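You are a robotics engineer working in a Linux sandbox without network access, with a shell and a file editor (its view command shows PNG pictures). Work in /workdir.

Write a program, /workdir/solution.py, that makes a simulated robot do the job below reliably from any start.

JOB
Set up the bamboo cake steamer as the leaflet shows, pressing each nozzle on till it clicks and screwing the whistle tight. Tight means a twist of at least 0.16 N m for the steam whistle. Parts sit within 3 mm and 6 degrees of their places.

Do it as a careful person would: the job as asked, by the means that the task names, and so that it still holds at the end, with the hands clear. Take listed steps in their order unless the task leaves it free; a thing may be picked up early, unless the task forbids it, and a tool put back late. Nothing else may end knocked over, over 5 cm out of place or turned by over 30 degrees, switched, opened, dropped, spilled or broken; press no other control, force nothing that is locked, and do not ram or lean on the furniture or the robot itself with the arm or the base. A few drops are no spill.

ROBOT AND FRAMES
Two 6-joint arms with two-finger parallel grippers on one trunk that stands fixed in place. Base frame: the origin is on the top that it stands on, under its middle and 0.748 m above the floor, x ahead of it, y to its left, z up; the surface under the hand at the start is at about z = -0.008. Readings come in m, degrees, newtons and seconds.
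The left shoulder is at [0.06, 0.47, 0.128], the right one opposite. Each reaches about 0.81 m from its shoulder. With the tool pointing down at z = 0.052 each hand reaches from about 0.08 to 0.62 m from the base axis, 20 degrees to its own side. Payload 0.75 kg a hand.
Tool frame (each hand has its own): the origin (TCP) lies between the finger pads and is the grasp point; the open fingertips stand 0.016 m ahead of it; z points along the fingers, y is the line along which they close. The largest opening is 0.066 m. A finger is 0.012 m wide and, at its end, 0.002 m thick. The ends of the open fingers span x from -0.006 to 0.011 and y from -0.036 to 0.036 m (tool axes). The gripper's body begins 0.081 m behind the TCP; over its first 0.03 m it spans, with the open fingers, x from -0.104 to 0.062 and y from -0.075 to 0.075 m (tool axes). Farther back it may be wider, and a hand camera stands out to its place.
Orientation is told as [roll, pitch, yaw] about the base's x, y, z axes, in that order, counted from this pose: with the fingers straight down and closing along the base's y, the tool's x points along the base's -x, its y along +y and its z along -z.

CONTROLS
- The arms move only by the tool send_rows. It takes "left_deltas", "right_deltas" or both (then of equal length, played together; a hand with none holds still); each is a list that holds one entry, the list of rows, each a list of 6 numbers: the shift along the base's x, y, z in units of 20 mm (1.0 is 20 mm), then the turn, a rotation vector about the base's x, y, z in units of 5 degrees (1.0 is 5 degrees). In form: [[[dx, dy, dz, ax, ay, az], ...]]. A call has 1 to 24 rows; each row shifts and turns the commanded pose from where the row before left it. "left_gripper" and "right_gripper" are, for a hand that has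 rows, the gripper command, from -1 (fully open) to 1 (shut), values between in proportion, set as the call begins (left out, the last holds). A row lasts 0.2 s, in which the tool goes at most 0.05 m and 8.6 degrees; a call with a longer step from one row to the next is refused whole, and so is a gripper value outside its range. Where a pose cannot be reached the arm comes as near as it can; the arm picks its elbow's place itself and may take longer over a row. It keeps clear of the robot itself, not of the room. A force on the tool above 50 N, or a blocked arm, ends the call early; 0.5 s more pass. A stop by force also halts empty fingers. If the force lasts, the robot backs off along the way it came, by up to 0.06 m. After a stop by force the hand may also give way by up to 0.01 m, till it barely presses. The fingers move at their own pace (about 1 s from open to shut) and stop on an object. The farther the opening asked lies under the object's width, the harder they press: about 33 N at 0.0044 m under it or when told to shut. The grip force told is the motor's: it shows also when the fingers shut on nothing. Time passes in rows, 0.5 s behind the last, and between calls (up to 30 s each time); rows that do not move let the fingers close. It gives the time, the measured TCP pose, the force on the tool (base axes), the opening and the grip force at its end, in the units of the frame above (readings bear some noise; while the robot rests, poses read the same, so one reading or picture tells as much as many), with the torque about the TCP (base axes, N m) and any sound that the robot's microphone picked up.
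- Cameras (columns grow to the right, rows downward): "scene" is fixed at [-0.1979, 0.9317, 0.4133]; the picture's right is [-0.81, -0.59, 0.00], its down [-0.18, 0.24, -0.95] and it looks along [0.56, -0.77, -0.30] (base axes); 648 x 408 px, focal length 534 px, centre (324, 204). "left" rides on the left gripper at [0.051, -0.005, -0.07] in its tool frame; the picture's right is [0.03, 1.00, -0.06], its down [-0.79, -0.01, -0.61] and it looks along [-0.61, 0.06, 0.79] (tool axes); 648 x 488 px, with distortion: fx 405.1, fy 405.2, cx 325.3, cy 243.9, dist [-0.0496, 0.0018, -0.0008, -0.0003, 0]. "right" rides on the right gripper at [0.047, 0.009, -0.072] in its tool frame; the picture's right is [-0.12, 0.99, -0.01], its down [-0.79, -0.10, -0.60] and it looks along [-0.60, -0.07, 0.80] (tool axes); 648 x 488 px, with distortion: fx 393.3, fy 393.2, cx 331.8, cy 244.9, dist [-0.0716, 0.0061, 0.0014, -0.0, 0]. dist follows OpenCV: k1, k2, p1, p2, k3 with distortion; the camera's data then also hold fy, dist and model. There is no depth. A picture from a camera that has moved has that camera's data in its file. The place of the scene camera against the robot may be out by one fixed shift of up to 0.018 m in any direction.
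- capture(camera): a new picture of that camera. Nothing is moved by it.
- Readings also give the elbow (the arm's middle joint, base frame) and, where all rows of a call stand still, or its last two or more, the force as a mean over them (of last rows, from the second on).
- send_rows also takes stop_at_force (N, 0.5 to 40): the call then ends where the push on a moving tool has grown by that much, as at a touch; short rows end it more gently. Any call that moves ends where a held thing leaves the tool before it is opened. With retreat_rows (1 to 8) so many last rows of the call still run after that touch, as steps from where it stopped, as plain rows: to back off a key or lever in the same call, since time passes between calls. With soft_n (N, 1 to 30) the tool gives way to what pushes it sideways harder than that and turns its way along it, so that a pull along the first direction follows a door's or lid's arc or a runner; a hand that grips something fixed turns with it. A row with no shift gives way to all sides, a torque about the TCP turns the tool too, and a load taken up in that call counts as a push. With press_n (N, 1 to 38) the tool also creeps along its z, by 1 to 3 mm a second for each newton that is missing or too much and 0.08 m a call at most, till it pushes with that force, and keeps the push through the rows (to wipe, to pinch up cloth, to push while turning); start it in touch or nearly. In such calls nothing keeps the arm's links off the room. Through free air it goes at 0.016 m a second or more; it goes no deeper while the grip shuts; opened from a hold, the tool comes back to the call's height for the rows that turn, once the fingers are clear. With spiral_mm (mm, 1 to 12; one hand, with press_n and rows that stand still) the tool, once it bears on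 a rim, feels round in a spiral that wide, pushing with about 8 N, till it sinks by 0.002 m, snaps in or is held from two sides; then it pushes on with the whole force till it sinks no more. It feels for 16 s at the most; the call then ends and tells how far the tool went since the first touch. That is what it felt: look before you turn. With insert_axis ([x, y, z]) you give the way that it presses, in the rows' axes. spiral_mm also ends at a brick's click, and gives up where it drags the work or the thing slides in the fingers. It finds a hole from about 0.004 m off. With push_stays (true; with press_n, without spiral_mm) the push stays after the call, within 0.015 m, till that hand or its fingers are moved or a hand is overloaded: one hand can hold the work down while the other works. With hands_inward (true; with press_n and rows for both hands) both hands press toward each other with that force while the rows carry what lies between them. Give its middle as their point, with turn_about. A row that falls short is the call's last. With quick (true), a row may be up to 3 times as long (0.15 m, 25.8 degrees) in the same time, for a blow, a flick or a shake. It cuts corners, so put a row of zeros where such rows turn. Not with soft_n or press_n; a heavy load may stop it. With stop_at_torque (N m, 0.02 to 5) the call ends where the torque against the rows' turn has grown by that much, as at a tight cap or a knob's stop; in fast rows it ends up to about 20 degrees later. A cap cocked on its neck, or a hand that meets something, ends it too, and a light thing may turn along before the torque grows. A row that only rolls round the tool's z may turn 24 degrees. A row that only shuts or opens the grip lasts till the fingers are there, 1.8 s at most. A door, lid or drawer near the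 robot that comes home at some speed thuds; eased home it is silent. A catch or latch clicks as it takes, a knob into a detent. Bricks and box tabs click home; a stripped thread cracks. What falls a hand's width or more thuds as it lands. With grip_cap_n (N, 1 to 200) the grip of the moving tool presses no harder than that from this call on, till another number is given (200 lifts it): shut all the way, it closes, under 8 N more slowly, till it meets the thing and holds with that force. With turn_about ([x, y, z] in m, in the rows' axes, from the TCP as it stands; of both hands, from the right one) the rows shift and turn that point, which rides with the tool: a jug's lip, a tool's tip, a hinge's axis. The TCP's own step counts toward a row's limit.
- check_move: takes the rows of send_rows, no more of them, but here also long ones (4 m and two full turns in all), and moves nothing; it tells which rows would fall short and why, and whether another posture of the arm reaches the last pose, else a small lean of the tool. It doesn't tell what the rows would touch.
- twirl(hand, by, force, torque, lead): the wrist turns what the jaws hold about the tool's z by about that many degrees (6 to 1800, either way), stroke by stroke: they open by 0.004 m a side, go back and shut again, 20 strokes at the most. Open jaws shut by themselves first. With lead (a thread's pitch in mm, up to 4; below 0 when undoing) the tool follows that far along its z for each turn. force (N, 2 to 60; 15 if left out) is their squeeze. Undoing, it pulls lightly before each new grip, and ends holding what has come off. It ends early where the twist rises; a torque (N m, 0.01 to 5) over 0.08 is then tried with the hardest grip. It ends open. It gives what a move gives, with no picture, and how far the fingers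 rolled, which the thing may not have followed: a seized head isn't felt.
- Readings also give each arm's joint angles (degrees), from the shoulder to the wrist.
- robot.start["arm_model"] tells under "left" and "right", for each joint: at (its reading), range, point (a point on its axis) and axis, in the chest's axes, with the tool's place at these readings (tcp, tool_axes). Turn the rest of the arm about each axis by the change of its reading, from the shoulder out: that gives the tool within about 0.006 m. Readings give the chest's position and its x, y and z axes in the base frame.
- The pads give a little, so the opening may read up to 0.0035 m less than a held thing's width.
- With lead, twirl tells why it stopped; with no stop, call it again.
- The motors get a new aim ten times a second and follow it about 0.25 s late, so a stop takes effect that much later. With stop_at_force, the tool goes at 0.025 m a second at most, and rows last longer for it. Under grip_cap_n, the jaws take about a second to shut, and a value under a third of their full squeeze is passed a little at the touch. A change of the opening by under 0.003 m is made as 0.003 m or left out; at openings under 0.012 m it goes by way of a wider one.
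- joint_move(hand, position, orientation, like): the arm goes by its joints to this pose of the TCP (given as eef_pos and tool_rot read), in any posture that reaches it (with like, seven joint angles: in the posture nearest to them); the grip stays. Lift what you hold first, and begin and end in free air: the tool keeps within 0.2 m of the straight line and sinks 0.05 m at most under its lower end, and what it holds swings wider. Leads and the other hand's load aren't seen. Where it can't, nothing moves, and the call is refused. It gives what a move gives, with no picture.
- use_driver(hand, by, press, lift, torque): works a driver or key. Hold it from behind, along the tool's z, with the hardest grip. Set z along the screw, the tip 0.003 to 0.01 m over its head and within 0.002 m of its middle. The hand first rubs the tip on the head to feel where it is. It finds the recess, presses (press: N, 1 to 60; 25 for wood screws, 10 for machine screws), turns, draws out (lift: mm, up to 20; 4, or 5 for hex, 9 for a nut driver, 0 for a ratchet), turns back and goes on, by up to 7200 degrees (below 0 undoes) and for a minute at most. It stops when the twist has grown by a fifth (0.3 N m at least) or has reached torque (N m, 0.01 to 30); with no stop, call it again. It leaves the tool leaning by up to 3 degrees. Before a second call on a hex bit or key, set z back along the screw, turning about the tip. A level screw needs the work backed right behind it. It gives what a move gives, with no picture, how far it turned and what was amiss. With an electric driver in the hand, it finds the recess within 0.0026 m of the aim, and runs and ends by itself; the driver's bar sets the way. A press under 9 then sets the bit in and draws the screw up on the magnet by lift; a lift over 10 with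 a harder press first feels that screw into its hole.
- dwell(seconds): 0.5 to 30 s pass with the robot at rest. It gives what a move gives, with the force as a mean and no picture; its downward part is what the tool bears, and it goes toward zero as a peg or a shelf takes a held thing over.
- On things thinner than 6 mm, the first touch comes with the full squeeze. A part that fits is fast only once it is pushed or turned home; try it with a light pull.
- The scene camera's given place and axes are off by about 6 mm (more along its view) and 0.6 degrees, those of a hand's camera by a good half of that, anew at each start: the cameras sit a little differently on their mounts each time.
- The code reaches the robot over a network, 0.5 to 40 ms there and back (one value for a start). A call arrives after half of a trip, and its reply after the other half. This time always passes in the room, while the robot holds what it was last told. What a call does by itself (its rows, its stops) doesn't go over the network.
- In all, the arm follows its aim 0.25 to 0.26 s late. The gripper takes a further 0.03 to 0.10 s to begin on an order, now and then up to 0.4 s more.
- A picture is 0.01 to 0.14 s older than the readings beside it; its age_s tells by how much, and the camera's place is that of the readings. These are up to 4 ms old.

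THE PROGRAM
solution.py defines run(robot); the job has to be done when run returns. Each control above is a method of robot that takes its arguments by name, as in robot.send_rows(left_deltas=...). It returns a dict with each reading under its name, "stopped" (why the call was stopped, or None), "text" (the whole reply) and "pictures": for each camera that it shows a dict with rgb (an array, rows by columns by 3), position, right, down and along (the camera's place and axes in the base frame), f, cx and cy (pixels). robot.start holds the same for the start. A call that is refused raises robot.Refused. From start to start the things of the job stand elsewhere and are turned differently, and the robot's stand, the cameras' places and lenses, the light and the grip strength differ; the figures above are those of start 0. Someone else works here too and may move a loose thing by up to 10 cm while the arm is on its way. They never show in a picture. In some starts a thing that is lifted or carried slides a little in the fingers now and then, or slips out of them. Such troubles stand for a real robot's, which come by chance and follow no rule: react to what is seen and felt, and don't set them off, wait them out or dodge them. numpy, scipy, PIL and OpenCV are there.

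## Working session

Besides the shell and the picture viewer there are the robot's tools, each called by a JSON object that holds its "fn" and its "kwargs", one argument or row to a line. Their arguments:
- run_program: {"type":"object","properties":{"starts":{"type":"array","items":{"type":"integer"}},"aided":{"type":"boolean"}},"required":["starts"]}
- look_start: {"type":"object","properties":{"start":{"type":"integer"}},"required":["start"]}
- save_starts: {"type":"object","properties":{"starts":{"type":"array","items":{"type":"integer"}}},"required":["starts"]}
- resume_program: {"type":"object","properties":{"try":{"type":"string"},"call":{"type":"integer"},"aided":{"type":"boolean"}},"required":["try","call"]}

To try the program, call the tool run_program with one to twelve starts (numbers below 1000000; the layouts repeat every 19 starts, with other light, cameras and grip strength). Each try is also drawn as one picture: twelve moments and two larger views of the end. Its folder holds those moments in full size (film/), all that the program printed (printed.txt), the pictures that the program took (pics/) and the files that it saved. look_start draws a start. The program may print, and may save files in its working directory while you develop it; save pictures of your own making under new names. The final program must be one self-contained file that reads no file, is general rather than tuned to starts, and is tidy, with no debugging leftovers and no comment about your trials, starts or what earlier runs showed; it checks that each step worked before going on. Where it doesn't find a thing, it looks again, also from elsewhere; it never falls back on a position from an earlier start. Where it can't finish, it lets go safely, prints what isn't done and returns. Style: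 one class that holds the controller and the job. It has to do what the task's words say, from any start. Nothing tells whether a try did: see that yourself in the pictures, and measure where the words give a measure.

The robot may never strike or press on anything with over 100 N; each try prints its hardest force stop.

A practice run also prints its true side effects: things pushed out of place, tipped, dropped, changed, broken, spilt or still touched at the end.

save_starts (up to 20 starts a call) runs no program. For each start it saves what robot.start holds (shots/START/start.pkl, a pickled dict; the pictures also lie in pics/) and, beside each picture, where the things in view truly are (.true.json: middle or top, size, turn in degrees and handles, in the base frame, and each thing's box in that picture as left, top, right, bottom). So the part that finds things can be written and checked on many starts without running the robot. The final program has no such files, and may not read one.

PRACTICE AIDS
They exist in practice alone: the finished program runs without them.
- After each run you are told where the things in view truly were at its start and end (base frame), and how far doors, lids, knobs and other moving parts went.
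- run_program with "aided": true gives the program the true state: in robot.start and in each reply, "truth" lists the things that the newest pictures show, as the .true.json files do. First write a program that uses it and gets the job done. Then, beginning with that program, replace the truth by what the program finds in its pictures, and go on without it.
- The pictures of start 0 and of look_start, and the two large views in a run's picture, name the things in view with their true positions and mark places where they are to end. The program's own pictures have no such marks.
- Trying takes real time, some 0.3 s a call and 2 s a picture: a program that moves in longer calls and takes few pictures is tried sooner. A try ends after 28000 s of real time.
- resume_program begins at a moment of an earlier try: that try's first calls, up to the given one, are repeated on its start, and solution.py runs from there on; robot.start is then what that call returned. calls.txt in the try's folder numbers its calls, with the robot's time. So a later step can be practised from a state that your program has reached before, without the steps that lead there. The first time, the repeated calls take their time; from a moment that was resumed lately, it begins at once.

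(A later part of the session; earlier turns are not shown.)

```bash
cd /workdir; ls runs/003_start3 runs/003_start3/pics | head -60 | tr '\n' ' '; head -95 runs/003_start3/printed.txt | grep -v "^right_\|^left_\|^chest" | cut -c1-600; python3 -c "
import cv2, numpy as np,glob
f=sorted(glob.glob('runs/003_start3/pics/*.png'));print(f)
a=[cv2.imread(x) for x in f if 'scene' not in x and '000_' not in x]
cv2.imwrite('my/z.png',np.vstack([np.hstack(a[k:k+3]) for k in (0,3,6)]))
cv2.imwrite('my/z2.png',np.vstack([np.hstack([a[i] for i in k]) for k in ((9,11,13),(14,15,16))]))
"
```

```text
runs/003_start3: calls.txt film film.png log.pkl pics printed.txt solution.py  runs/003_start3/pics: 000_left.json 000_left.png 000_right.json 000_right.png 000_scene.json 000_scene.png 002_left.json 002_left.png 049_left.json 049_left.png 052_left.json 052_left.png 053_scene.json 053_scene.png 055_left.json 055_left.png 057_left.json 057_left.png 059_left.json 059_left.png 062_left.json 062_left.png 063_scene.json 063_scene.png 066_left.json 066_left.png 068_left.json 068_left.png 071_left.json 071_left.png 073_left.json 073_left.png 075_left.json 075_left.png 077_left.json 077_left.png 079_left.json 079_left.png 081_left.json 081_left.png 085_right.json 085_right.png 087_right.json 087_right.png 089_right.json 089_right.png ['Refused', 'start']
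dict_keys(['stopped', 'text', 'time_s', 'left_eef_pos', 'left_tool_rot', 'left_contact_force', 'left_torque', 'left_gripper_width', 'left_finger_force', 'left_joint angles', 'left_elbow', 'right_eef_pos', 'right_tool_rot', 'right_contact_force', 'right_torque', 'right_gripper_width', 'right_finger_force', 'right_joint angles', 'right_elbow', 'chest position', 'chest axes', 'truth', 'pictures', 'arm_model'])
16
1 send_rows 0.43s 0.8 None [] [0.3225, 0.3256, 0.2654] [0.2, 0.6, 0.0] [-0.3, 0.2, -0.7] [28.7, -10.6, 0.0, 94.6, 0.1, 96.6, 28.7]
time_s: 0.8
left joints allow a turn about the tool's z of: [200.0, -140.0]
2 capture 0.60s None None ['left'] None None None None
taken dict_keys(['stopped', 'text', 'taken', 'truth', 'pictures'])
3 check_move 0.09s None None [] None None None None
left hand would fall short: row 2 (row 2: joint 5 at its end (1 is at the shoulder); short by 0.182 m and 0.0 degrees; no clear posture reaches the last pose from here) dict_keys(['stopped', 'text', 'left hand would fall short', 'truth', 'pictures'])
4 send_rows 0.42s 1.5 None [] [0.3225, 0.3256, 0.2654] [0.2, 0.6, 0.0] [-1.2, 0.0, 0.0] [28.7, -10.6, 0.0, 94.6, 0.1, 96.6, 28.7]
5 send_rows 0.40s 2.2 None [] [0.3225, 0.3256, 0.2654] [0.2, 0.6, 0.0] [-1.4, 1.4, 0.1] [28.7, -10.6, 0.0, 94.6, 0.1, 96.6, 28.7]
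6 send_rows 0.46s 2.9 None [] [0.3225, 0.3256, 0.2654] [0.2, 0.6, 0.0] [-1.1, 0.3, 0.6] [28.7, -10.6, 0.0, 94.6, 0.1, 96.6, 28.7]
7 send_rows 0.50s 3.6 None [] [0.3224, 0.3257, 0.2654] [0.2, 0.6, 0.0] [-2.4, 0.7, -2.3] [28.7, -10.6, 0.0, 94.6, 0.1, 96.7, 28.7]
8 send_rows 0.49s 4.3 None [] [0.3227, 0.3264, 0.2657] [0.2, 0.6, 0.1] [-1.8, 1.0, -1.5] [28.6, -10.6, 0.0, 94.6, 0.1, 96.7, 28.6]
9 send_rows 0.46s 5.0 None [] [0.3228, 0.3264, 0.2657] [0.2, 0.6, 0.1] [-3.7, 0.7, -2.5] [28.6, -10.6, 0.0, 94.6, 0.1, 96.7, 28.6]
10 send_rows 0.58s 5.8 None [] [0.3234, 0.3263, 0.2652] [0.2, 0.6, 0.1] [-3.2, 0.2, -3.5] [28.5, -10.4, 0.0, 94.5, 0.1, 96.7, 28.5]
11 send_rows 0.46s 6.5 None [] [0.3247, 0.3259, 0.265] [0.3, 0.7, 0.1] [-3.9, 0.9, -2.7] [28.5, -10.2, 0.0, 94.3, 0.1, 96.7, 28.5]
12 send_rows 0.44s 7.2 None [] [0.3258, 0.3259, 0.2658] [0.2, 0.6, 0.1] [-3.4, 0.6, -2.5] [28.4, -10.1, 0.0, 94.0, 0.1, 96.7, 28.4]
13 send_rows 0.48s 7.9 None [] [0.3262, 0.3259, 0.2654] [0.2, 0.6, 0.0] [-1.9, 1.9, -2.3] [28.3, -9.9, 0.0, 94.0, 0.1, 96.7, 28.3]
14 send_rows 0.47s 8.6 None [] [0.3262, 0.3259, 0.2654] [0.2, 0.6, 0.0] [-0.3, -0.4, -0.6] [28.3, -9.9, 0.0, 94.0, 0.1, 96.7, 28.3]
15 send_rows 0.47s 9.3 None [] [0.3262, 0.3259, 0.2654] [0.2, 0.6, 0.0] [-0.5, 0.2, -0.7] [28.3, -9.9, 0.0, 94.0, 0.1, 96.7, 28.3]
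16 send_rows 0.44s 10.1 None [] [0.3262, 0.3259, 0.2654] [0.2, 0.6, 0.0] [0.5, -0.1, 0.0] [28.3, -9.9, 0.0, 94.0, 0.1, 96.7, 28.3]
17 send_rows 0.55s 10.8 None [] [0.3262, 0.3259, 0.2654] [0.2, 0.6, 0.0] [1.0, -0.1, 0.2] [28.3, -9.9, 0.0, 94.0, 0.1, 96.7, 28.3]
18 send_rows 0.44s 11.5 None [] [0.3261, 0.3256, 0.2654] [0.2, 0.6, 0.1] [2.7, -1.2, 0.7] [28.4, -9.9, 0.0, 94.0, 0.1, 96.7, 28.4]
19 send_rows 0.44s 12.2 None [] [0.3261, 0.3258, 0.2647] [0.3, 0.7, 0.1] [2.7, -1.2, 2.1] [28.4, -9.9, 0.0, 94.1, 0.1, 96.7, 28.4]
20 send_rows 0.44s 12.9 None [] [0.3255, 0.3261, 0.264] [0.4, 0.9, 0.1] [3.0, -1.1, 1.0] [28.4, -9.9, 0.0, 94.3, 0.1, 96.7, 28.4]
21 send_rows 0.47s 13.6 None [] [0.3254, 0.3262, 0.2636] [0.4, 0.9, 0.1] [3.2, -2.0, 0.0] [28.4, -9.9, 0.0, 94.3, 0.1, 96.7, 28.5]
22 send_rows 0.43s 14.3 None [] [0.3255, 0.3276, 0.2627] [0.5, 1.1, 0.0] [3.0, -2.2, 1.7] [28.1, -10.0, 0.0, 94.5, 0.1, 96.7, 28.1]
23 send_rows 0.44s 15.1 None [] [0.3258, 0.3283, 0.2626] [0.5, 1.1, 0.0] [3.1, -1.5, 0.9] [28.0, -10.0, 0.0, 94.5, 0.1, 96.7, 28.0]
24 send_rows 0.44s 15.8 None [] [0.3263, 0.3289, 0.2626] [0.5, 1.1, 0.0] [3.1, -2.6, 0.8] [27.9, -10.0, 0.0, 94.5, 0.1, 96.7, 27.8]
25 send_rows 0.63s 16.5 None [] [0.3263, 0.3289, 0.2626] [0.5, 1.1, 0.0] [2.8, -2.5, 1.5] [27.9, -10.0, 0.0, 94.5, 0.1, 96.7, 27.8]
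26 send_rows 0.48s 17.2 None [] [0.3263, 0.3289, 0.2625] [0.5, 1.1, 0.0] [2.8, -1.1, 2.2] [27.9, -10.0, 0.0, 94.5, 0.1, 96.7, 27.8]
27 send_rows 0.46s 17.9 None [] [0.3258, 0.3281, 0.2625] [0.5, 1.1, 0.1] [3.5, -1.2, 1.7] [28.0, -9.9, 0.0, 94.5, 0.1, 96.7, 28.1]
28 send_rows 0.47s 18.6 None [] [0.3256, 0.3278, 0.2625] [0.5, 1.1, 0.1] [2.3, -0.5, 1.8] [28.1, -9.9, 0.0, 94.5, 0.1, 96.7, 28.1]
29 send_rows 0.48s 19.3 None [] [0.325, 0.3268, 0.2625] [0.5, 1.1, 0.1] [1.0, -1.2, 0.4] [28.3, -9.9, 0.0, 94.5, 0.1, 96.7, 28.4]
30 send_rows 0.48s 20.1 None [] [0.3245, 0.3259, 0.2624] [0.5, 1.1, 0.1] [0.6, -1.0, -0.9] [28.5, -9.9, 0.0, 94.5, 0.1, 96.7, 28.6]
31 send_rows 0.47s 20.8 None [] [0.324, 0.326, 0.2625] [0.6, 1.3, 0.1] [-0.7, 0.6, -2.2] [28.5, -9.9, 0.0, 94.5, 0.1, 96.9, 28.6]
32 send_rows 0.55s 21.5 None [] [0.3241, 0.3261, 0.2636] [0.6, 1.2, 0.1] [-1.4, 1.7, -2.7] [28.5, -9.9, 0.0, 94.3, 0.1, 97.0, 28.6]
33 send_rows 0.45s 22.2 None [] [0.3238, 0.3257, 0.2637] [0.6, 1.2, 0.1] [0.1, 0.2, -2.3] [28.6, -9.9, 0.0, 94.3, 0.1, 97.1, 28.7]
34 send_rows 0.42s 22.9 None [] [0.3231, 0.3259, 0.2637] [0.7, 1.4, 0.1] [-0.6, 1.2, -2.4] [28.6, -9.9, 0.0, 94.3, 0.1, 97.3, 28.7]
35 send_rows 0.41s 23.6 None [] [0.3235, 0.3258, 0.2656] [0.6, 1.3, 0.1] [-0.8, 1.6, -2.8] [28.6, -9.9, 0.0, 93.9, 0.1, 97.4, 28.7]
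36 send_rows 0.41s 24.3 None [] [0.3237, 0.3256, 0.2666] [0.5, 1.2, 0.1] [-1.5, 0.0, -3.0] [28.6, -9.9, 0.0, 93.7, 0.1, 97.6, 28.7]
37 send_rows 0.45s 25.0 None [] [0.3237, 0.3256, 0.2666] [0.5, 1.2, 0.1] [-0.8, 1.0, -2.4] [28.6, -9.9, 0.0, 93.7, 0.1, 97.6, 28.7]
38 send_rows 0.46s 25.8 None [] [0.3237, 0.3256, 0.2666] [0.5, 1.2, 0.1] [-0.6, 0.0, -0.5] [28.6, -9.9, 0.0, 93.7, 0.1, 97.6, 28.7]
39 send_rows 0.41s 26.5 None [] [0.3237, 0.3256, 0.2666] [0.5, 1.2, 0.1] [0.5, 0.2, -0.4] [28.6, -9.9, 0.0, 93.7, 0.1, 97.6, 28.7]
40 send_rows 0.61s 27.2 None [] [0.3242, 0.3254, 0.2666] [0.4, 1.0, 0.1] [2.7, -0.8, 2.4] [28.6, -9.9, 0.0, 93.7, 0.1, 97.4, 28.7]
41 send_rows 0.45s 27.9 None [] [0.3245, 0.3252, 0.2661] [0.4, 0.9, 0.1] [2.2, -1.6, 1.7] [28.6, -9.9, 0.0, 93.8, 0.1, 97.2, 28.7]
42 send_rows 0.43s 28.6 None [] [0.3245, 0.3252, 0.2661] [0.4, 0.9, 0.1] [2.4, -0.4, 3.8] [28.6, -9.9, 0.0, 93.8, 0.1, 97.2, 28.7]
go [0.33, 0.12, 0.25] [ 1.59027734e-15 -1.50000000e+01 -2.50000000e+01]
43 send_rows 1.05s 30.3 None [] [0.3259, 0.122, 0.2464] [-0.1, -14.6, -24.7] [-2.3, 3.4, -1.7] [56.0, 6.9, 0.0, 79.1, -7.5, 81.6, 31.6]
44 capture 0.61s None None ['left'] None None None None
go [0.4, 0.02, 0.19] [ 1.59027734e-15 -2.50000000e+01 -2.50000000e+01]
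45 send_rows 0.96s 31.9 None [] [0.4003, 0.0184, 0.1876] [0.1, -25.1, -25.6] [-3.1, 5.9, -0.4] [57.6, 27.7, 0.0, 61.9, -14.0, 69.4, 34.4]
46 capture 0.71s None None ['left'] None None None None
47 capture 0.39s None None ['scene'] None None None None
go [0.3, 0.12, 0.16] [  0.   0. -60.]
48 send_rows 1.16s 33.7 None [] [0.3007, 0.1171, 0.1535] [-0.6, 0.6, -59.6] [2.8, -4.6, -0.2] [55.5, 14.7, 0.0, 84.9, 0.5, 81.1, -4.3]
49 capture 0.67s None None ['left'] None None None None
go [0.33, 0.11, 0.135] [  0.   0. -80.]
50 send_rows 0.72s 34.8 None [] [0.3258, 0.1153, 0.1466] [-0.3, -0.7, -80.0] [-2.3, 4.0, -1.3] [52.9, 17.2, 0.0, 82.5, 0.6, 79.8, -27.2]
51 capture 0.61s None None ['left'] None None None None
go [0.33, 0.28, 0.16] [  0.   0. -30.]
52 send_rows 1.18s 36.8 None [] [0.3369, 0.2749, 0.1553] [0.4, 0.4, -30.7] [3.5, -1.3, 0.6] [35.4, -1.9, 0.0, 106.3, -0.4, 76.1, 4.8]
53 capture 0.71s None None ['left'] None None None None
go [0.33, 0.28, 0.07] [  0.   0. -30.]
54 send_rows 0.78s 37.9 None [] [0.3282, 0.2839, 0.0826] [0.3, -1.5, -29.5] [-0.3, -0.5, 2.1] [35.0, -0.1, 0.0, 119.2, -0.5, 59.4, 5.7]
55 capture 0.75s None None ['left'] None None None None
56 capture 0.40s None None ['scene'] None None None None
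go [0.33, 0.28, 0.13] [0. 0. 0.]
57 send_rows 0.86s 39.2 None [] [0.3282, 0.2817, 0.112] [1.1, 1.7, -0.5] [-0.1, -0.3, -2.5] [35.0, -0.2, 0.0, 113.1, 0.1, 69.1, 34.4]
go [0.385, 0.39, 0.11] [0. 0. 0.]
58 send_rows 0.87s 40.5 None [] [0.3825, 0.3857, 0.1173] [-0.8, -0.6, 0.4] [-3.8, 0.9, 0.0] [14.2, -1.3, 0.0, 113.3, 0.7, 67.3, 14.3]
59 capture 0.62s None None ['left'] None None None None
go [0.5, 0.28, 0.11] [  0.   0. -20.]
['runs/003_start3/pics/000_left.png', 'runs/003_start3/pics/000_right.png', 'runs/003_start3/pics/000_scene.png', 'runs/003_start3/pics/002_left.png', 'runs/003_start3/pics/049_left.png', 'runs/003_start3/pics/052_left.png', 'runs/003_start3/pics/053_scene.png', 'runs/003_start3/pics/055_left.png', 'runs/003_start3/pics/057_left.png', 'runs/003_start3/pics/059_left.png', 'runs/003_start3/pics/062_left.png', 'runs/003_start3/pics/063_scene.png', 'runs/003_start3/pics/066_left.png', 'runs/003_start3/pics/068_left.png', 'runs/003_start3/pics/071_left.png', 'runs/003_start3/pics/073_left.png', 'runs/003_start3/pics/075_left.png', 'runs/003_start3/pics/077_left.png', 'runs/003_start3/pics/079_left.png', 'runs/003_start3/pics/081_left.png', 'runs/003_start3/pics/085_right.png', 'runs/003_start3/pics/087_right.png', 'runs/003_start3/pics/089_right.png']
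```

View /workdir/my/z.png

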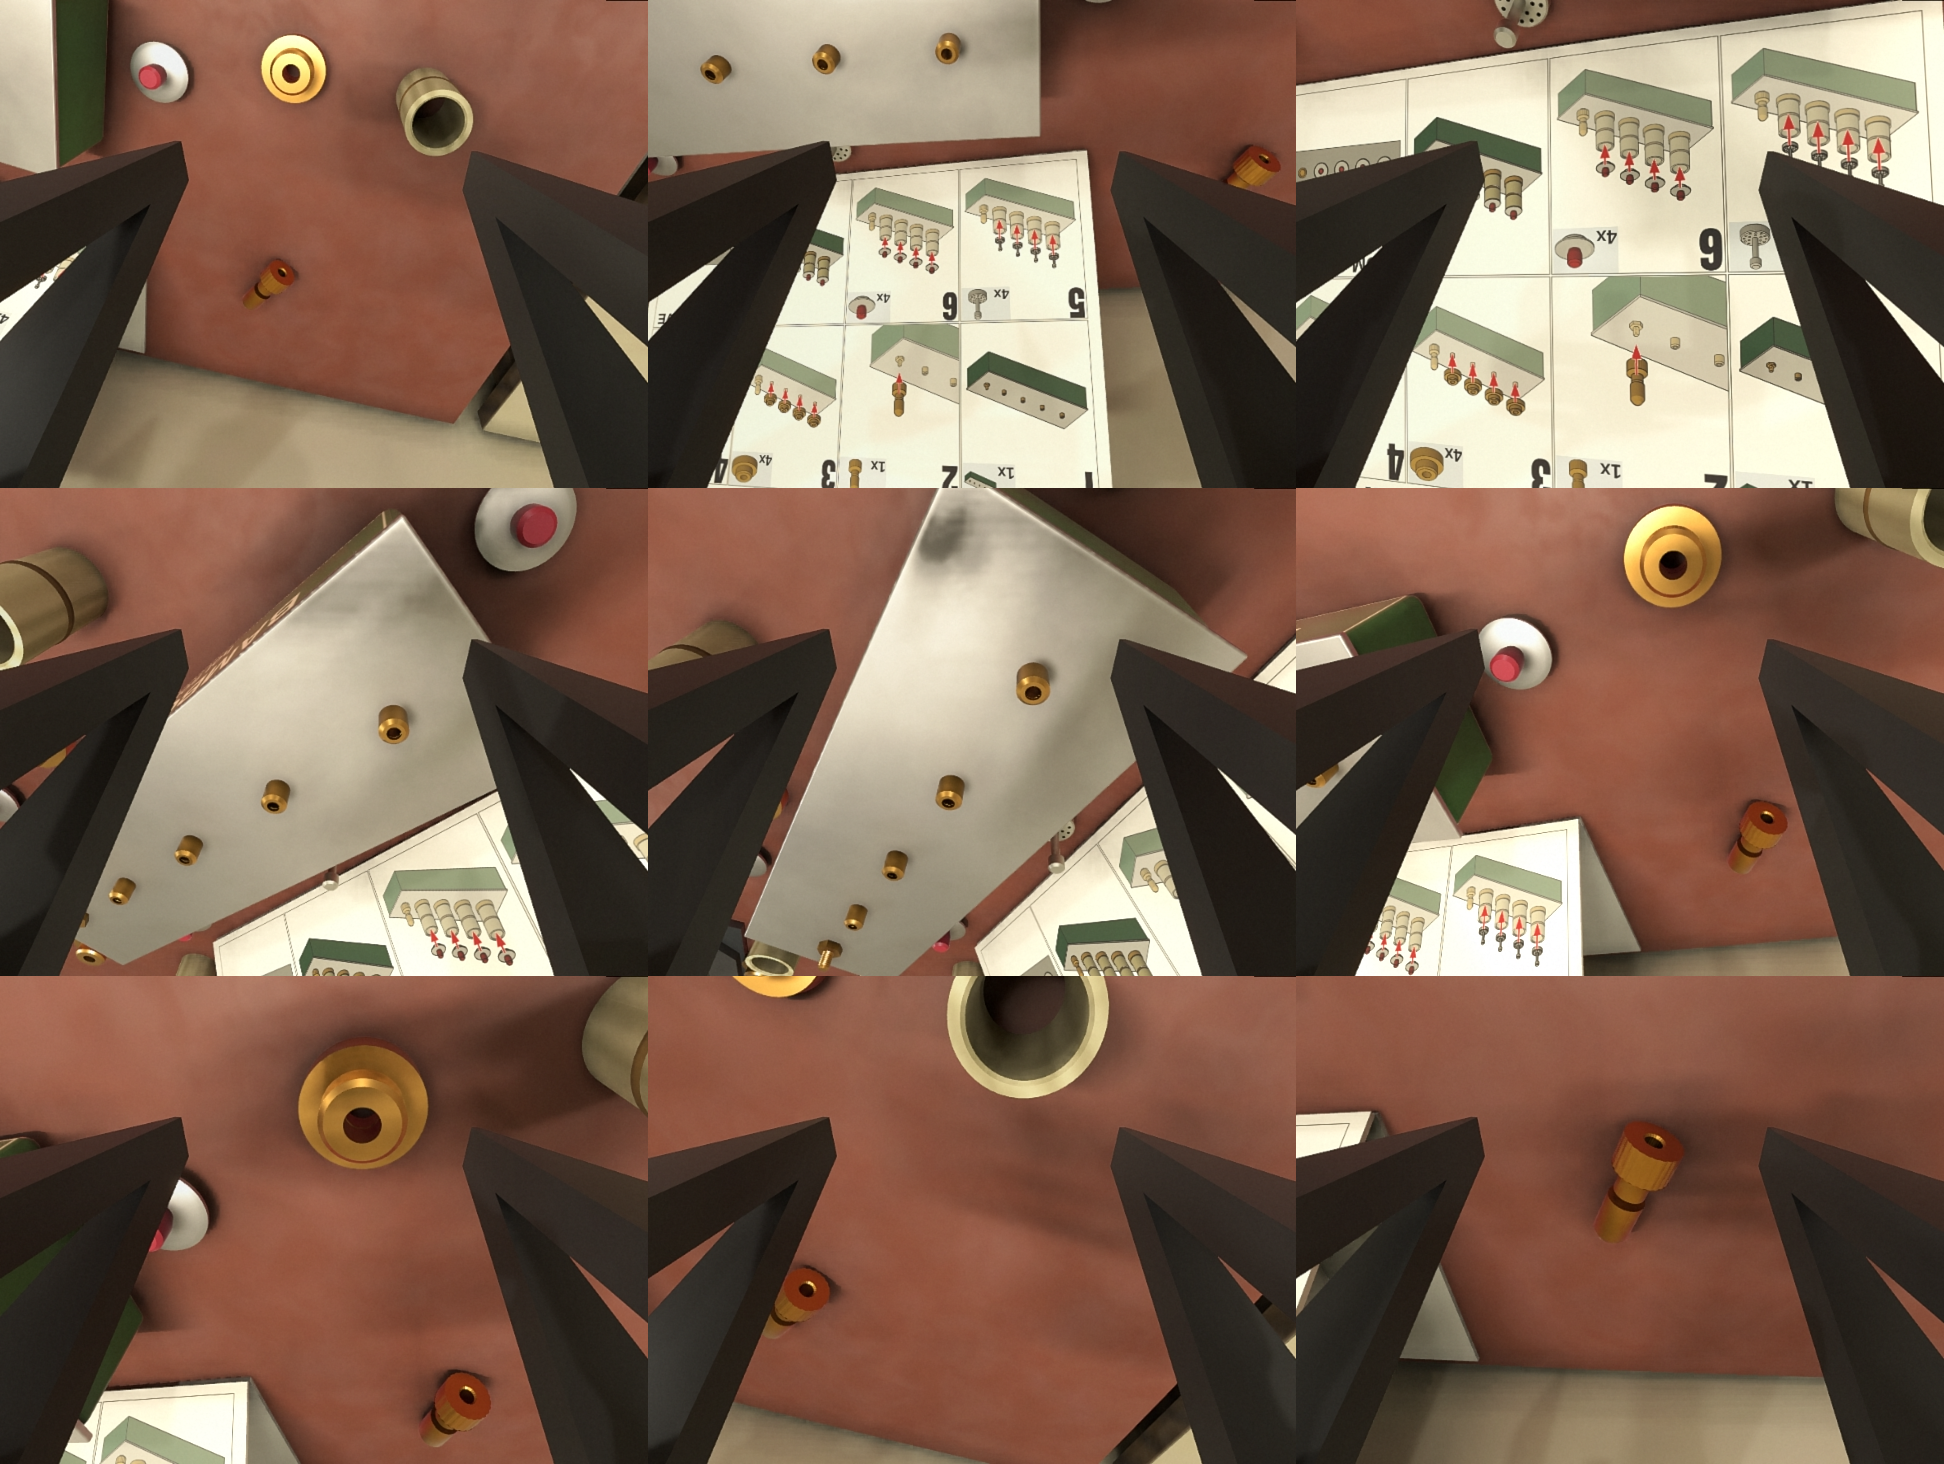

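View /workdir/my/z2.png

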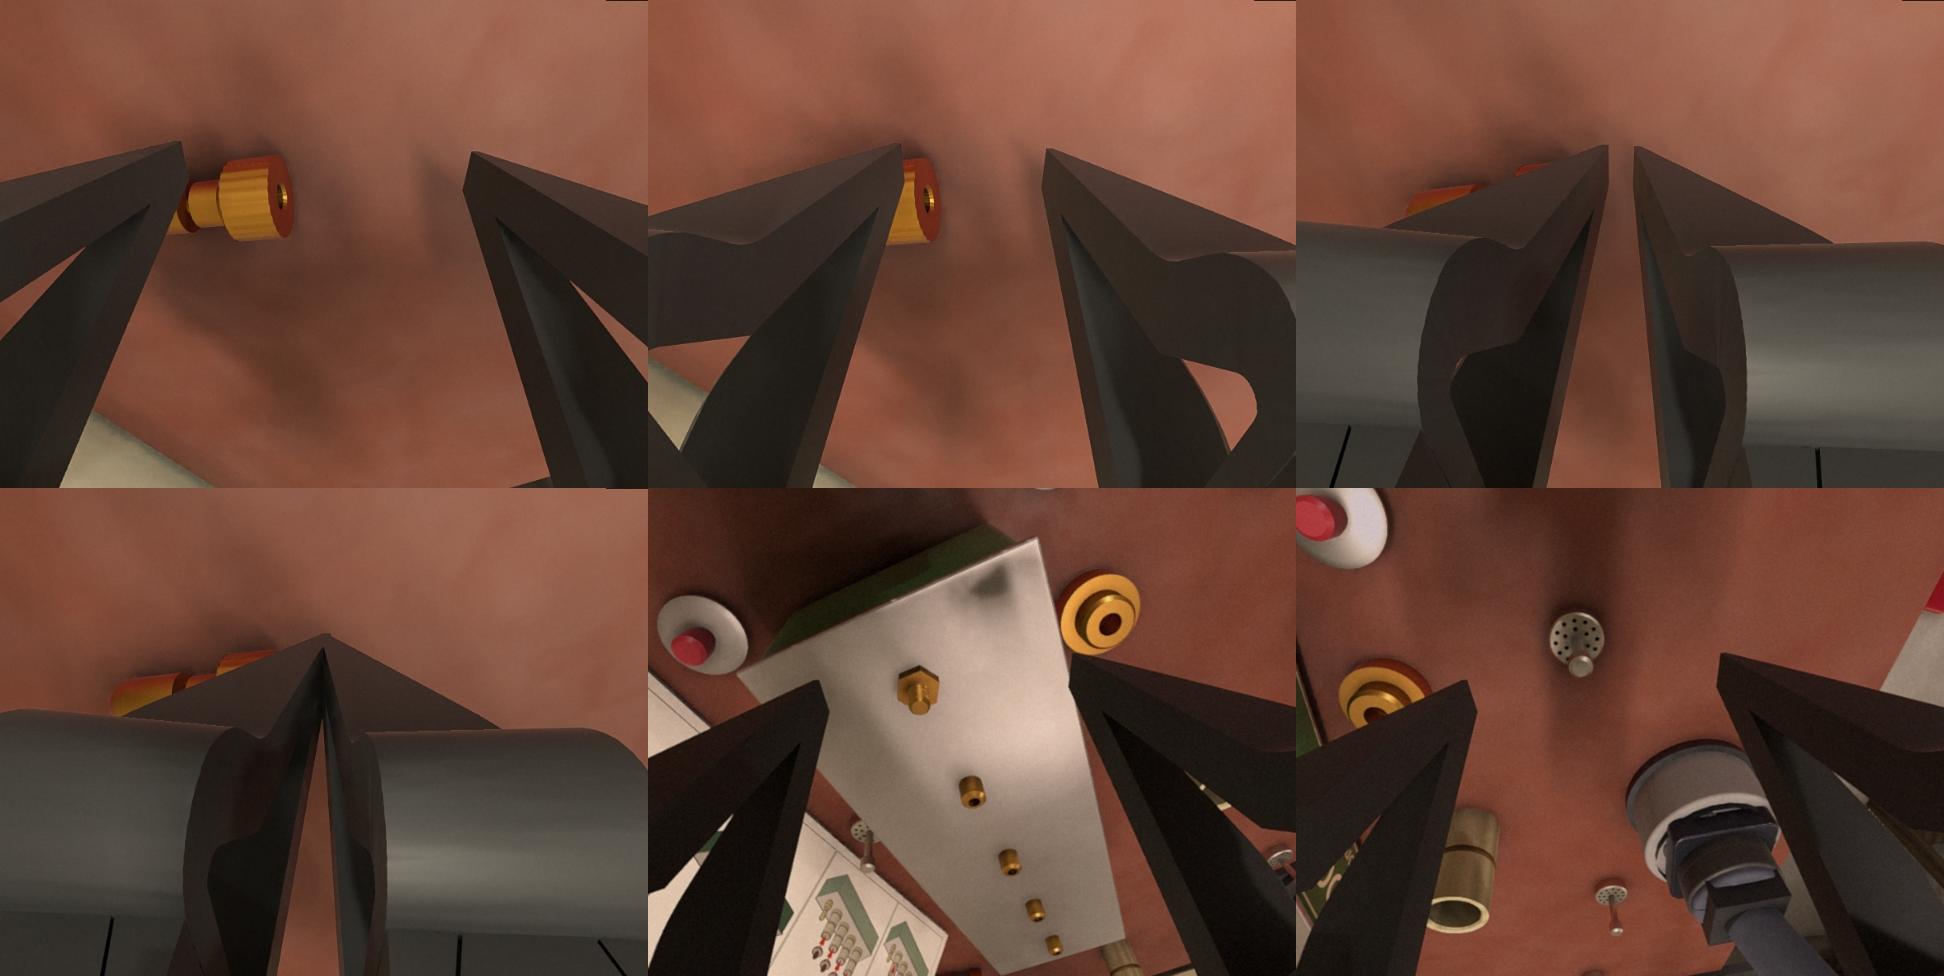

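```bash
cd /workdir; cat > my/kin.py <<'E'
import numpy as np, pickle, time
from scipy.spatial.transform import Rotation as Rot
R0=np.diag([-1.,1,-1])
def rot(rpy): return Rot.from_euler('xyz',rpy,degrees=True).as_matrix()@R0
def rpy(R): return Rot.from_matrix(R@R0).as_euler('xyz',degrees=True)
def rx(a): c,s=np.cos(a),np.sin(a); return np.array([[1,0,0],[0,c,-s],[0,s,c]])
def ry(a): c,s=np.cos(a),np.sin(a); return np.array([[c,0,s],[0,1,0],[-s,0,c]])
def rz(a): c,s=np.cos(a),np.sin(a); return np.array([[c,-s,0],[s,c,0],[0,0,1]])
SH={'left':np.array([.06,.47,.128]),'right':np.array([.06,-.47,.128])}
SG={'left':np.array([-1,1,1,-1,1,-1]),'right':np.ones(6)}
UP=np.array([.05955,0,.3]);FORE=.3;HAND=.1997
def qof(r,h): return np.radians(np.delete(r[h+'_joint angles'],2))*SG[h]
def fk(h,q,full=False):
    A=rz(q[0]);B=A@ry(q[1]);e=SH[h]+B@UP
    C=B@ry(q[2]-np.pi/2);w=e+C[:,0]*FORE
    D=C@rx(q[3]);E=D@ry(q[4]);F=E@rx(q[5])@ry(np.pi/2)
    p=w+F[:,2]*HAND
    if full:
        ax=np.array([A[:,2],A[:,1],A[:,1],C[:,0],D[:,1],E[:,0]]);pt=np.array([SH[h],SH[h],e,w,w,w])
        return p,F,np.vstack([np.cross(ax,p-pt).T,ax.T]),pt
    return p,F
def ik(h,p,R):
    w=np.array(p)-R[:,2]*HAND-SH[h];a=np.arctan2(w[1],w[0]);r=np.hypot(w[0],w[1]);d=np.hypot(r,w[2]);L=np.linalg.norm(UP);o=np.arctan2(UP[0],UP[2])
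    c=(d*d-L*L-FORE**2)/(2*L*FORE)
    if abs(c)>1: return None
    b=np.arccos(c);s=np.arctan2(r,w[2])-np.arctan2(FORE*np.sin(b),L+FORE*np.cos(b))
    M=(rz(a)@ry(s+b-np.pi/2)).T@R@ry(-np.pi/2)
    return np.array([a,s-o,b+o,np.arctan2(M[1,0],-M[2,0]),np.arccos(np.clip(M[0,0],-1,1)),np.arctan2(M[0,1],M[0,2])])
LO=np.radians([-170,-100,20,-170,12,-170]);HI=np.radians([170,67,170,170,122,170])
def ok(q): return q is not None and (q>LO).all() and (q<HI).all()
def aim(az,tilt): return rz(np.radians(az))@ry(-np.radians(tilt))@R0
class Dev:
    def __init__(s,robot):
        s.robot=robot;s.r=robot.start;s.log=[('start',{},s.strip(robot.start),None)]
        s.cmd={h:s.pose(h) for h in SH}
    def strip(s,r):
        r=dict(r);r['pictures']={c:{k:v for k,v in p.items() if k!='rgb'} for c,p in r.get('pictures',{}).items()};return r
    def pose(s,h): return np.array(s.r[h+'_eef_pos']),rot(s.r[h+'_tool_rot'])
    def call(s,n,**k):
        try: r=getattr(s.robot,n)(**k)
        except s.robot.Refused as e:
            print(n,'REFUSED',e); return None
        s.log.append((n,k,s.strip(r),dict(s.cmd)))
        if 'left_eef_pos' in r: s.r=r
        if r.get('stopped'): print('STOP',r['stopped'])
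        return r
    def sync(s,h):
        p,R=s.pose(h);s.cmd[h]=(p,R);return s.call('joint_move',hand=h,position=list(p),orientation=list(rpy(R)),like=s.r[h+'_joint angles'])
    def go(s,h,p,R,step=.04,hold=0,**k):
        p0,Ra=s.cmd[h];d=np.array(p)-p0;w=Rot.from_matrix(R@Ra.T).as_rotvec(degrees=True)
        n=int(max(np.linalg.norm(d)/step,np.linalg.norm(w)/8))+1;s.cmd[h]=(np.array(p,float),R)
        rows=[list(np.r_[d/.02,w/5]/n)]*n+[[0]*6]*hold
        for i in range(0,len(rows),24): r=s.call('send_rows',**{h+'_deltas':[rows[i:i+24]]},**k)
        return r
    def save(s): pickle.dump(s.log,open('log.pkl','wb'))
E
python3 - <<'E'
import sys;sys.path.insert(0,'my')
from kin import *
import cv2
log=pickle.load(open('runs/003_start3/log.pkl','rb'))
for n,k,r in log[40:80:3]:
    if 'left_eef_pos' in r:
      for h in SH:
        q=qof(r,h);p,R=fk(h,q);print(np.round((p-r[h+'_eef_pos'])*1000,1),np.round(rpy(R)-r[h+'_tool_rot'],2),np.round(np.degrees(ik(h,r[h+'_eef_pos'],rot(r[h+'_tool_rot']))-q),2))
print([t for t in log[1][2]['truth'] if 'box' in t or t['name']=='cake boiler'], len(log[1][2]['truth']))
print([(t['name'],t.get('box')) for t in log[60][2]['truth']])
print(np.abs(log[1][2]['pictures']['left']['rgb'].astype(int)-cv2.imread('runs/003_start3/pics/002_left.png')[:,:,::-1]).max())
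E
head -5 runs/003_start3/calls.txt; sed -n 40,60p runs/003_start3/calls.txt
```

```text
[ 0.1  0.1 -0.1] [ 0.04  0.11 -0.01] [-0.04 -0.08  0.06  0.02 -0.1  -0.05]
[ 0.4 -0.4  0.3] [-0.   -0.    0.02] [ 0.07 -0.07  0.14  0.   -0.07  0.09]
[-0.2  0.1  0.1] [ 0.   -0.01  0.01] [ 0.01  0.05 -0.05  0.    0.01  0.02]
[ 0.4 -0.4  0.3] [-0.   -0.    0.02] [ 0.07 -0.07  0.14  0.   -0.07  0.09]
[-0.2 -0.   0.2] [-0.1   0.11 -0.02] [-0.05  0.08 -0.08  0.15  0.05 -0.11]
[ 0.4 -0.3  0.3] [-0.   -0.    0.02] [ 0.05 -0.07  0.14  0.   -0.07  0.07]
[-0.1  0.  -0.2] [ 0.02  0.01 -0.06] [ 0.   -0.01 -0.04  0.    0.02 -0.06]
[ 0.4 -0.3  0.3] [-0.   -0.    0.02] [ 0.05 -0.07  0.14  0.   -0.07  0.07]
[-0.2 -0.2 -0.1] [ 0.08  0.08 -0.07] [ 0.06 -0.06  0.06 -0.03 -0.1  -0.01]
[ 0.4 -0.4  0.3] [-0.   -0.    0.02] [ 0.07 -0.07  0.14  0.   -0.07  0.09]
[-0.1  0.4 -0.6] [ 0.07  0.15 -0.07] [-0.05 -0.08 -0.01  0.01 -0.08 -0.12]
[-0.3  0.1  0.1] [ 0.03 -0.    0.1 ] [-0.03  0.    0.02 -0.03 -0.02  0.08]
[{'name': 'cake boiler', 'centre': [0.321, -0.04, 0.041], 'size': [0.366, 0.127, 0.098], 'yaw': -103.0, 'tilt': 0, 'foot_top_z': [-0.008, 0.09]}] 16
[('cake boiler', None), ('bamboo tube', None), ('tube strainer', None), ('tube lid', None), ('bamboo tube', None), ('tube strainer', None), ('tube lid', None), ('bamboo tube', None), ('tube strainer', None), ('tube lid', None), ('bamboo tube', None), ('tube strainer', None), ('tube lid', None), ('steam nozzle', None), ('steam nozzle', None), ('steam nozzle', None)]
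0
1 0.8 s send_rows
2 0.8 s capture
3 0.8 s check_move
4 1.5 s send_rows
5 2.2 s send_rows
40 27.2 s send_rows
41 27.9 s send_rows
42 28.6 s send_rows
43 30.3 s send_rows
44 30.3 s capture
45 31.9 s send_rows
46 31.9 s capture
47 31.9 s capture
48 33.7 s send_rows
49 33.7 s capture
50 34.8 s send_rows
51 34.8 s capture
52 36.8 s send_rows
53 36.8 s capture
54 37.9 s send_rows
55 37.9 s capture
56 37.9 s capture
57 39.2 s send_rows
58 40.5 s send_rows
59 40.5 s capture
60 41.9 s send_rows
```

```bash
cd /workdir; cat > my/e2.py <<'E'
def run(robot):
    D=Dev(robot);rng=np.random.default_rng(1);T=robot.start['truth']
    for h,sg in(('left',1),('right',-1)):
        D.go(h,SH[h]+[.3,0,.18],aim(0,0))
    for h,sg in(('left',1),('right',-1)):
        D.sync(h)
        for g in(-1,0,.7,-1):
            D.go(h,*D.cmd[h],**{h+'_gripper':g});D.call('capture',camera=h)
        n=0
        while n<30:
            az=-sg*rng.uniform(5,70);rad=rng.uniform(.22,.52);z=rng.uniform(.14,.33)
            p=np.r_[SH[h][:2]+rad*np.array([np.cos(np.radians(az)),np.sin(np.radians(az))]),z]
            R=aim(az+rng.uniform(-70,70)*(1 if n%3 else 2),rng.uniform(-30,25))
            q=ik(h,p,R)
            if not ok(q) or abs(q[3])>1.2: continue
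            w=p-R[:,2]*.12
            if max(p[0],w[0])>.36 and abs(p[1])<.4 or max(p[0],w[0])>.48: continue
            if np.hypot(*w[:2])<.2: continue
            v=R@np.array([-.45,0,.9]);t=p-v*z/v[2]
            if sum(np.hypot(*(t-x['centre'])[:2])<.17 for x in T)<2: continue
            q0=ik(h,*D.cmd[h]);m=int(np.abs(q-q0).max()/.07)+2
            while True:
                P=[fk(h,q0+(q-q0)*i/m) for i in range(m+1)]
                rows=[np.r_[(b[0]-a[0])/.02,Rot.from_matrix(b[1]@a[1].T).as_rotvec(degrees=True)/5] for a,b in zip(P,P[1:])]
                if max(np.linalg.norm(r[:3]) for r in rows)<2.4 and max(np.linalg.norm(r[3:]) for r in rows)<1.7: break
                m+=1
            if min(a[0][2] for a in P)<.135 or max(a[0][0] for a in P if abs(a[0][1])<.35 or 1)>.5: continue
            D.cmd[h]=(p,R)
            for i in range(0,m,24): D.call('send_rows',**{h+'_deltas':[[list(r) for r in rows[i:i+24]]]})
            D.call('capture',camera=h)
            if n%3==0:
                D.go(h,p,R,hold=2);D.call('capture',camera=h)
            n+=1
        D.go(h,SH[h]+[.3,0,.15],aim(0,0))
        done=set()
        for x in T:
            c=np.array(x['centre']);d=c[:2]-SH[h][:2];rad=np.linalg.norm(d);u=d/rad
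            if not .38<rad<.66 or abs(c[1])<.28 or x['name'] in done: continue
            clear=True
            for y in T:
                e=np.array(y['centre'][:2])-c[:2]
                if y is not x and y['name']in('bamboo tube','tube strainer') and -.3<e@u<0 and abs(e[0]*u[1]-e[1]*u[0])<.11: clear=False
            az=np.degrees(np.arctan2(u[1],u[0]));R=aim(az,42);p=np.r_[c[:2]-u*.05,.045]
            q=ik(h,p,R)
            if not clear or q is None or abs(q[3])>1 or q[4]<.1:
                R=aim(az,25);q=ik(h,p,R)
                if not clear or q is None or abs(q[3])>1 or q[4]<.1: continue
            done.add(x['name']);print(h,x,len(D.log))
            D.go(h,p+[0,0,.15],R);D.go(h,p+[0,0,.05],R,step=.02,hold=2);D.call('capture',camera=h);D.go(h,p,R,step=.02,hold=2);D.call('capture',camera=h);D.go(h,p+[0,0,.15],R)
        D.go(h,SH[h]+[.3,0,.15],aim(0,0))
    D.save()
E
cat my/kin.py my/e2.py > solution.py
```

```text
(no output)
```

{"fn": "run_program", "kwargs": {
  "starts": [1,12,8,4],
  "aided": true
}}

```text
start 1: the program ran to its end; ended at 340 s after 207 calls; force stops 0; side effects: none; picture: runs/004_start1/film.png
truly, at the start (base frame, m): cake boiler middle [0.395, -0.026, 0.044], turned -93.0 degrees; bamboo tube middle [0.638, 0.284, 0.033], turned 55.0 degrees; tube strainer middle [0.283, -0.217, 0.019], turned 63.0 degrees; tube lid middle [0.325, 0.225, 0.011], turned 46.0 degrees; bamboo tube middle [0.264, 0.309, 0.033], turned 157.0 degrees; tube strainer middle [0.151, 0.072, 0.019], turned -143.0 degrees; tube lid middle [0.286, -0.427, 0.011], turned -109.0 degrees; bamboo tube middle [0.339, -0.353, 0.033], turned -107.0 degrees; tube strainer middle [0.454, 0.457, 0.019], turned -155.0 degrees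; tube lid middle [0.284, 0.043, 0.011], turned 28.0 degrees; bamboo tube middle [0.268, -0.343, 0.033], turned 106.0 degrees; tube strainer middle [0.55, -0.338, 0.019], turned -65.0 degrees; tube lid middle [0.196, 0.004, 0.011], turned -125.0 degrees; steam nozzle middle [0.23, -0.094, 0.008], turned -73.0 degrees; steam nozzle middle [0.162, -0.218, 0.008], turned -57.0 degrees; steam nozzle middle [0.438, -0.353, 0.008], turned -43.0 degrees
truly, at the end (base frame, m): cake boiler middle [0.395, -0.026, 0.044], turned -93.0 degrees; bamboo tube middle [0.638, 0.284, 0.033], turned 55.0 degrees; tube strainer middle [0.283, -0.217, 0.019], turned 63.0 degrees; tube strainer middle [0.151, 0.072, 0.019], turned -143.0 degrees; tube lid middle [0.286, -0.427, 0.011], turned -109.0 degrees; bamboo tube middle [0.339, -0.353, 0.033], turned -107.0 degrees; tube strainer middle [0.454, 0.457, 0.019], turned -155.0 degrees; tube lid middle [0.284, 0.043, 0.011], turned 28.0 degrees; bamboo tube middle [0.268, -0.343, 0.033], turned 106.0 degrees; tube lid middle [0.196, 0.004, 0.011], turned -125.0 degrees; steam nozzle middle [0.23, -0.094, 0.008], turned -73.0 degrees; steam nozzle middle [0.162, -0.218, 0.008], turned -57.0 degrees; steam nozzle middle [0.438, -0.353, 0.008], turned -43.0 degrees; steam nozzle middle [0.324, -0.578, 0.008], turned -18.0 degrees; steam whistle middle [0.512, -0.472, 0.008], turned 29.0 degrees
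left {'name': 'tube strainer', 'centre': [0.454, 0.457, 0.019], 'size': [0.032, 0.032, 0.047], 'yaw': -155.0, 'tilt': 0, 'foot_top_z': [-0.005, 0.043]} 100

start 12: the program ran to its end; ended at 370 s after 213 calls; force stops 0; side effects: none; picture: runs/004_start12/film.png
truly, at the start (base frame, m): cake boiler middle [0.342, -0.024, 0.043], turned -100.0 degrees; bamboo tube middle [0.365, -0.329, 0.031], turned 153.0 degrees; tube strainer middle [0.186, -0.359, 0.018], turned 160.0 degrees; tube lid middle [0.549, -0.34, 0.01], turned -57.0 degrees; bamboo tube middle [0.194, 0.012, 0.031], turned 105.0 degrees; tube strainer middle [0.19, 0.286, 0.018], turned -122.0 degrees; tube lid middle [0.038, -0.312, 0.01], turned -10.0 degrees; bamboo tube middle [0.287, -0.25, 0.031], turned -103.0 degrees; tube strainer middle [0.461, 0.064, 0.018], turned -44.0 degrees; tube lid middle [0.419, 0.507, 0.01], turned -101.0 degrees; bamboo tube middle [0.471, 0.22, 0.031], turned 2.0 degrees; tube strainer middle [0.145, 0.083, 0.018], turned -93.0 degrees; tube lid middle [0.409, -0.229, 0.01], turned 86.0 degrees; steam nozzle middle [0.352, 0.367, 0.007], turned 98.0 degrees; steam nozzle middle [0.134, -0.104, 0.007], turned -114.0 degrees; steam nozzle middle [0.578, 0.311, 0.007], turned 91.0 degrees
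truly, at the end (base frame, m): cake boiler middle [0.342, -0.024, 0.043], turned -100.0 degrees; bamboo tube middle [0.365, -0.329, 0.031], turned 153.0 degrees; tube strainer middle [0.186, -0.359, 0.018], turned 160.0 degrees; tube lid middle [0.549, -0.34, 0.01], turned -57.0 degrees; bamboo tube middle [0.194, 0.012, 0.031], turned 105.0 degrees; tube strainer middle [0.19, 0.286, 0.018], turned -122.0 degrees; tube lid middle [0.038, -0.312, 0.01], turned -10.0 degrees; bamboo tube middle [0.287, -0.25, 0.031], turned -103.0 degrees; tube strainer middle [0.461, 0.064, 0.018], turned -44.0 degrees; tube lid middle [0.419, 0.507, 0.01], turned -101.0 degrees; bamboo tube middle [0.471, 0.22, 0.031], turned 2.0 degrees; tube strainer middle [0.145, 0.083, 0.018], turned -93.0 degrees; tube lid middle [0.409, -0.229, 0.01], turned 86.0 degrees; steam nozzle middle [0.352, 0.367, 0.007], turned 98.0 degrees; steam nozzle middle [0.134, -0.104, 0.007], turned -114.0 degrees; steam nozzle middle [0.578, 0.311, 0.007], turned 91.0 degrees
left {'name': 'steam nozzle', 'centre': [0.578, 0.311, 0.007], 'size': [0.048, 0.048, 0.025], 'yaw': 91.0, 'tilt': 0, 'foot_top_z': [-0.005, 0.02]} 105

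start 8: the program ran to its end; ended at 379 s after 222 calls; force stops 0; side effects: none; picture: runs/004_start8/film.png
truly, at the start (base frame, m): cake boiler middle [0.394, 0.003, 0.039], turned -89.0 degrees; bamboo tube middle [0.36, 0.238, 0.027], turned 29.0 degrees; bamboo tube middle [0.566, 0.527, 0.027], turned 40.0 degrees; tube strainer middle [0.056, -0.09, 0.014], turned 112.0 degrees; tube lid middle [0.543, -0.337, 0.006], turned 25.0 degrees; bamboo tube middle [0.462, 0.394, 0.027], turned 115.0 degrees; tube strainer middle [0.199, 0.322, 0.014], turned 155.0 degrees; tube lid middle [0.22, 0.035, 0.006], turned 116.0 degrees; bamboo tube middle [0.429, 0.283, 0.027], turned -83.0 degrees; tube strainer middle [0.198, -0.332, 0.014], turned 179.0 degrees; steam nozzle middle [0.372, 0.385, 0.004], turned -108.0 degrees; steam nozzle middle [0.658, 0.374, 0.004], turned -113.0 degrees; steam nozzle middle [0.593, 0.38, 0.004], turned 3.0 degrees; steam whistle middle [0.354, -0.258, 0.004], turned 7.0 degrees; leaflet middle [0.612, 0.02, 0.121], turned -99.0 degrees
truly, at the end (base frame, m): cake boiler middle [0.394, 0.003, 0.039], turned -89.0 degrees; bamboo tube middle [0.36, 0.238, 0.027], turned 29.0 degrees; tube strainer middle [0.155, 0.104, 0.014], turned -103.0 degrees; tube lid middle [0.179, -0.082, 0.006], turned -149.0 degrees; bamboo tube middle [0.566, 0.527, 0.027], turned 40.0 degrees; tube strainer middle [0.056, -0.09, 0.014], turned 112.0 degrees; tube lid middle [0.582, -0.391, 0.006], turned 26.0 degrees; bamboo tube middle [0.462, 0.394, 0.027], turned 115.0 degrees; tube strainer middle [0.199, 0.322, 0.014], turned 155.0 degrees; tube lid middle [0.22, 0.035, 0.006], turned 116.0 degrees; bamboo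 tube middle [0.429, 0.283, 0.027], turned -83.0 degrees; tube strainer middle [0.198, -0.332, 0.014], turned 179.0 degrees; tube lid middle [0.285, -0.313, 0.006], turned -31.0 degrees; steam nozzle middle [0.372, 0.385, 0.004], turned -108.0 degrees; steam nozzle middle [0.658, 0.374, 0.004], turned -113.0 degrees; steam nozzle middle [0.593, 0.38, 0.004], turned 3.0 degrees
left {'name': 'bamboo tube', 'centre': [0.566, 0.527, 0.027], 'size': [0.042, 0.042, 0.072], 'yaw': 40.0, 'tilt': 0, 'foot_top_z': [-0.009, 0.064]} 111
right {'name': 'tube lid', 'centre': [0.543, -0.337, 0.006], 'size': [0.044, 0.044, 0.03], 'yaw': 25.0, 'tilt': 0, 'foot_top_z': [-0.009, 0.021]} 216

start 4: the program ran to its end; ended at 347 s after 219 calls; force stops 0; side effects: none; picture: runs/004_start4/film.png
truly, at the start (base frame, m): cake boiler middle [0.404, -0.13, 0.039], turned 88.0 degrees; bamboo tube middle [0.204, -0.283, 0.028], turned -169.0 degrees; tube lid middle [0.382, -0.38, 0.009], turned 67.0 degrees; bamboo tube middle [0.201, 0.361, 0.028], turned -49.0 degrees; tube strainer middle [0.283, 0.373, 0.016], turned 164.0 degrees; tube lid middle [0.286, -0.354, 0.009], turned 172.0 degrees; bamboo tube middle [0.363, 0.183, 0.028], turned 137.0 degrees; tube strainer middle [0.279, 0.294, 0.016], turned 97.0 degrees; tube lid middle [0.485, -0.356, 0.009], turned 132.0 degrees; bamboo tube middle [0.602, -0.473, 0.028], turned -47.0 degrees; tube strainer middle [0.652, -0.321, 0.016], turned 146.0 degrees; tube lid middle [0.065, -0.321, 0.009], turned 67.0 degrees; steam nozzle middle [0.477, 0.292, 0.007], turned 161.0 degrees; steam nozzle middle [0.239, 0.134, 0.007], turned 37.0 degrees; steam nozzle middle [0.122, 0.062, 0.007], turned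 -139.0 degrees; steam whistle middle [0.536, 0.369, 0.007], turned -169.0 degrees
truly, at the end (base frame, m): cake boiler middle [0.404, -0.13, 0.039], turned 88.0 degrees; tube strainer middle [0.26, -0.135, 0.016], turned 148.0 degrees; tube lid middle [0.382, -0.38, 0.009], turned 67.0 degrees; bamboo tube middle [0.201, 0.361, 0.028], turned -49.0 degrees; tube strainer middle [0.283, 0.373, 0.016], turned 164.0 degrees; tube lid middle [0.286, -0.354, 0.009], turned 172.0 degrees; bamboo tube middle [0.363, 0.183, 0.028], turned 137.0 degrees; tube strainer middle [0.279, 0.294, 0.016], turned 97.0 degrees; tube lid middle [0.485, -0.356, 0.009], turned 132.0 degrees; bamboo tube middle [0.602, -0.473, 0.028], turned -47.0 degrees; tube strainer middle [0.652, -0.321, 0.016], turned 146.0 degrees; tube lid middle [0.065, -0.321, 0.009], turned 67.0 degrees; steam nozzle middle [0.477, 0.292, 0.007], turned 161.0 degrees; steam nozzle middle [0.348, -0.513, 0.007], turned 22.0 degrees; steam nozzle middle [0.239, 0.134, 0.007], turned 37.0 degrees; steam nozzle middle [0.122, 0.062, 0.007], turned -139.0 degrees
right {'name': 'tube lid', 'centre': [0.485, -0.356, 0.009], 'size': [0.041, 0.041, 0.027], 'yaw': 132.0, 'tilt': 0, 'foot_top_z': [-0.005, 0.023]} 201
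right {'name': 'bamboo tube', 'centre': [0.602, -0.473, 0.028], 'size': [0.039, 0.039, 0.066], 'yaw': -47.0, 'tilt': 0, 'foot_top_z': [-0.005, 0.061]} 207
right {'name': 'tube strainer', 'centre': [0.652, -0.321, 0.016], 'size': [0.028, 0.028, 0.042], 'yaw': 146.0, 'tilt': 0, 'foot_top_z': [-0.005, 0.037]} 213
```

```bash
cd /workdir; cat > my/load.py <<'E'
import pickle,glob,cv2,numpy as np,json
def frames(d):
    log=pickle.load(open(d+'/log.pkl','rb'))
    files=[f for f in sorted(glob.glob(d+'/pics/*.png'),key=lambda f:int(f.split('/')[-1].split('_')[0])) if '/000_' not in f]
    out=[];r=None;k=0
    for i,(n,a,rep,cmd) in enumerate(log):
        if 'left_eef_pos' in rep: r=rep
        if n=='capture':
            c=a['camera'];out.append(dict(i=i,h=c,pic=rep['pictures'][c],file=files[k],r=r,truth=rep.get('truth'),cmd=cmd));k+=1
    assert k==len(files)
    return log,out
E
python3 - <<'E'
import sys;sys.path.insert(0,'my')
from load import *
t=[]
for d,i in((1,100),(12,105),(8,111),(8,216),(4,201),(4,207),(4,213),):
    log,F=frames(f'runs/004_start{d}')
    f=[f for f in F if f['i']>i][1];print(f['file'])
    im=cv2.imread(f['file'])[::-1,::-1]
    t.append(cv2.resize(im[200:470,210:440],None,fx=2.1,fy=2.1,interpolation=cv2.INTER_CUBIC))
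im=cv2.imread('runs/003_start3/pics/052_left.png')[::-1,::-1]
t.append(cv2.resize(im[70:400,150:431],t[0].shape[1::-1],interpolation=cv2.INTER_CUBIC))
cv2.imwrite('my/z.png',np.vstack([np.hstack(t[:4]),np.hstack(t[4:])]))
E
```

```text
runs/004_start1/pics/125_left.png
runs/004_start12/pics/131_left.png
runs/004_start8/pics/140_left.png
runs/004_start8/pics/256_right.png
runs/004_start4/pics/238_right.png
runs/004_start4/pics/245_right.png
runs/004_start4/pics/251_right.png
```

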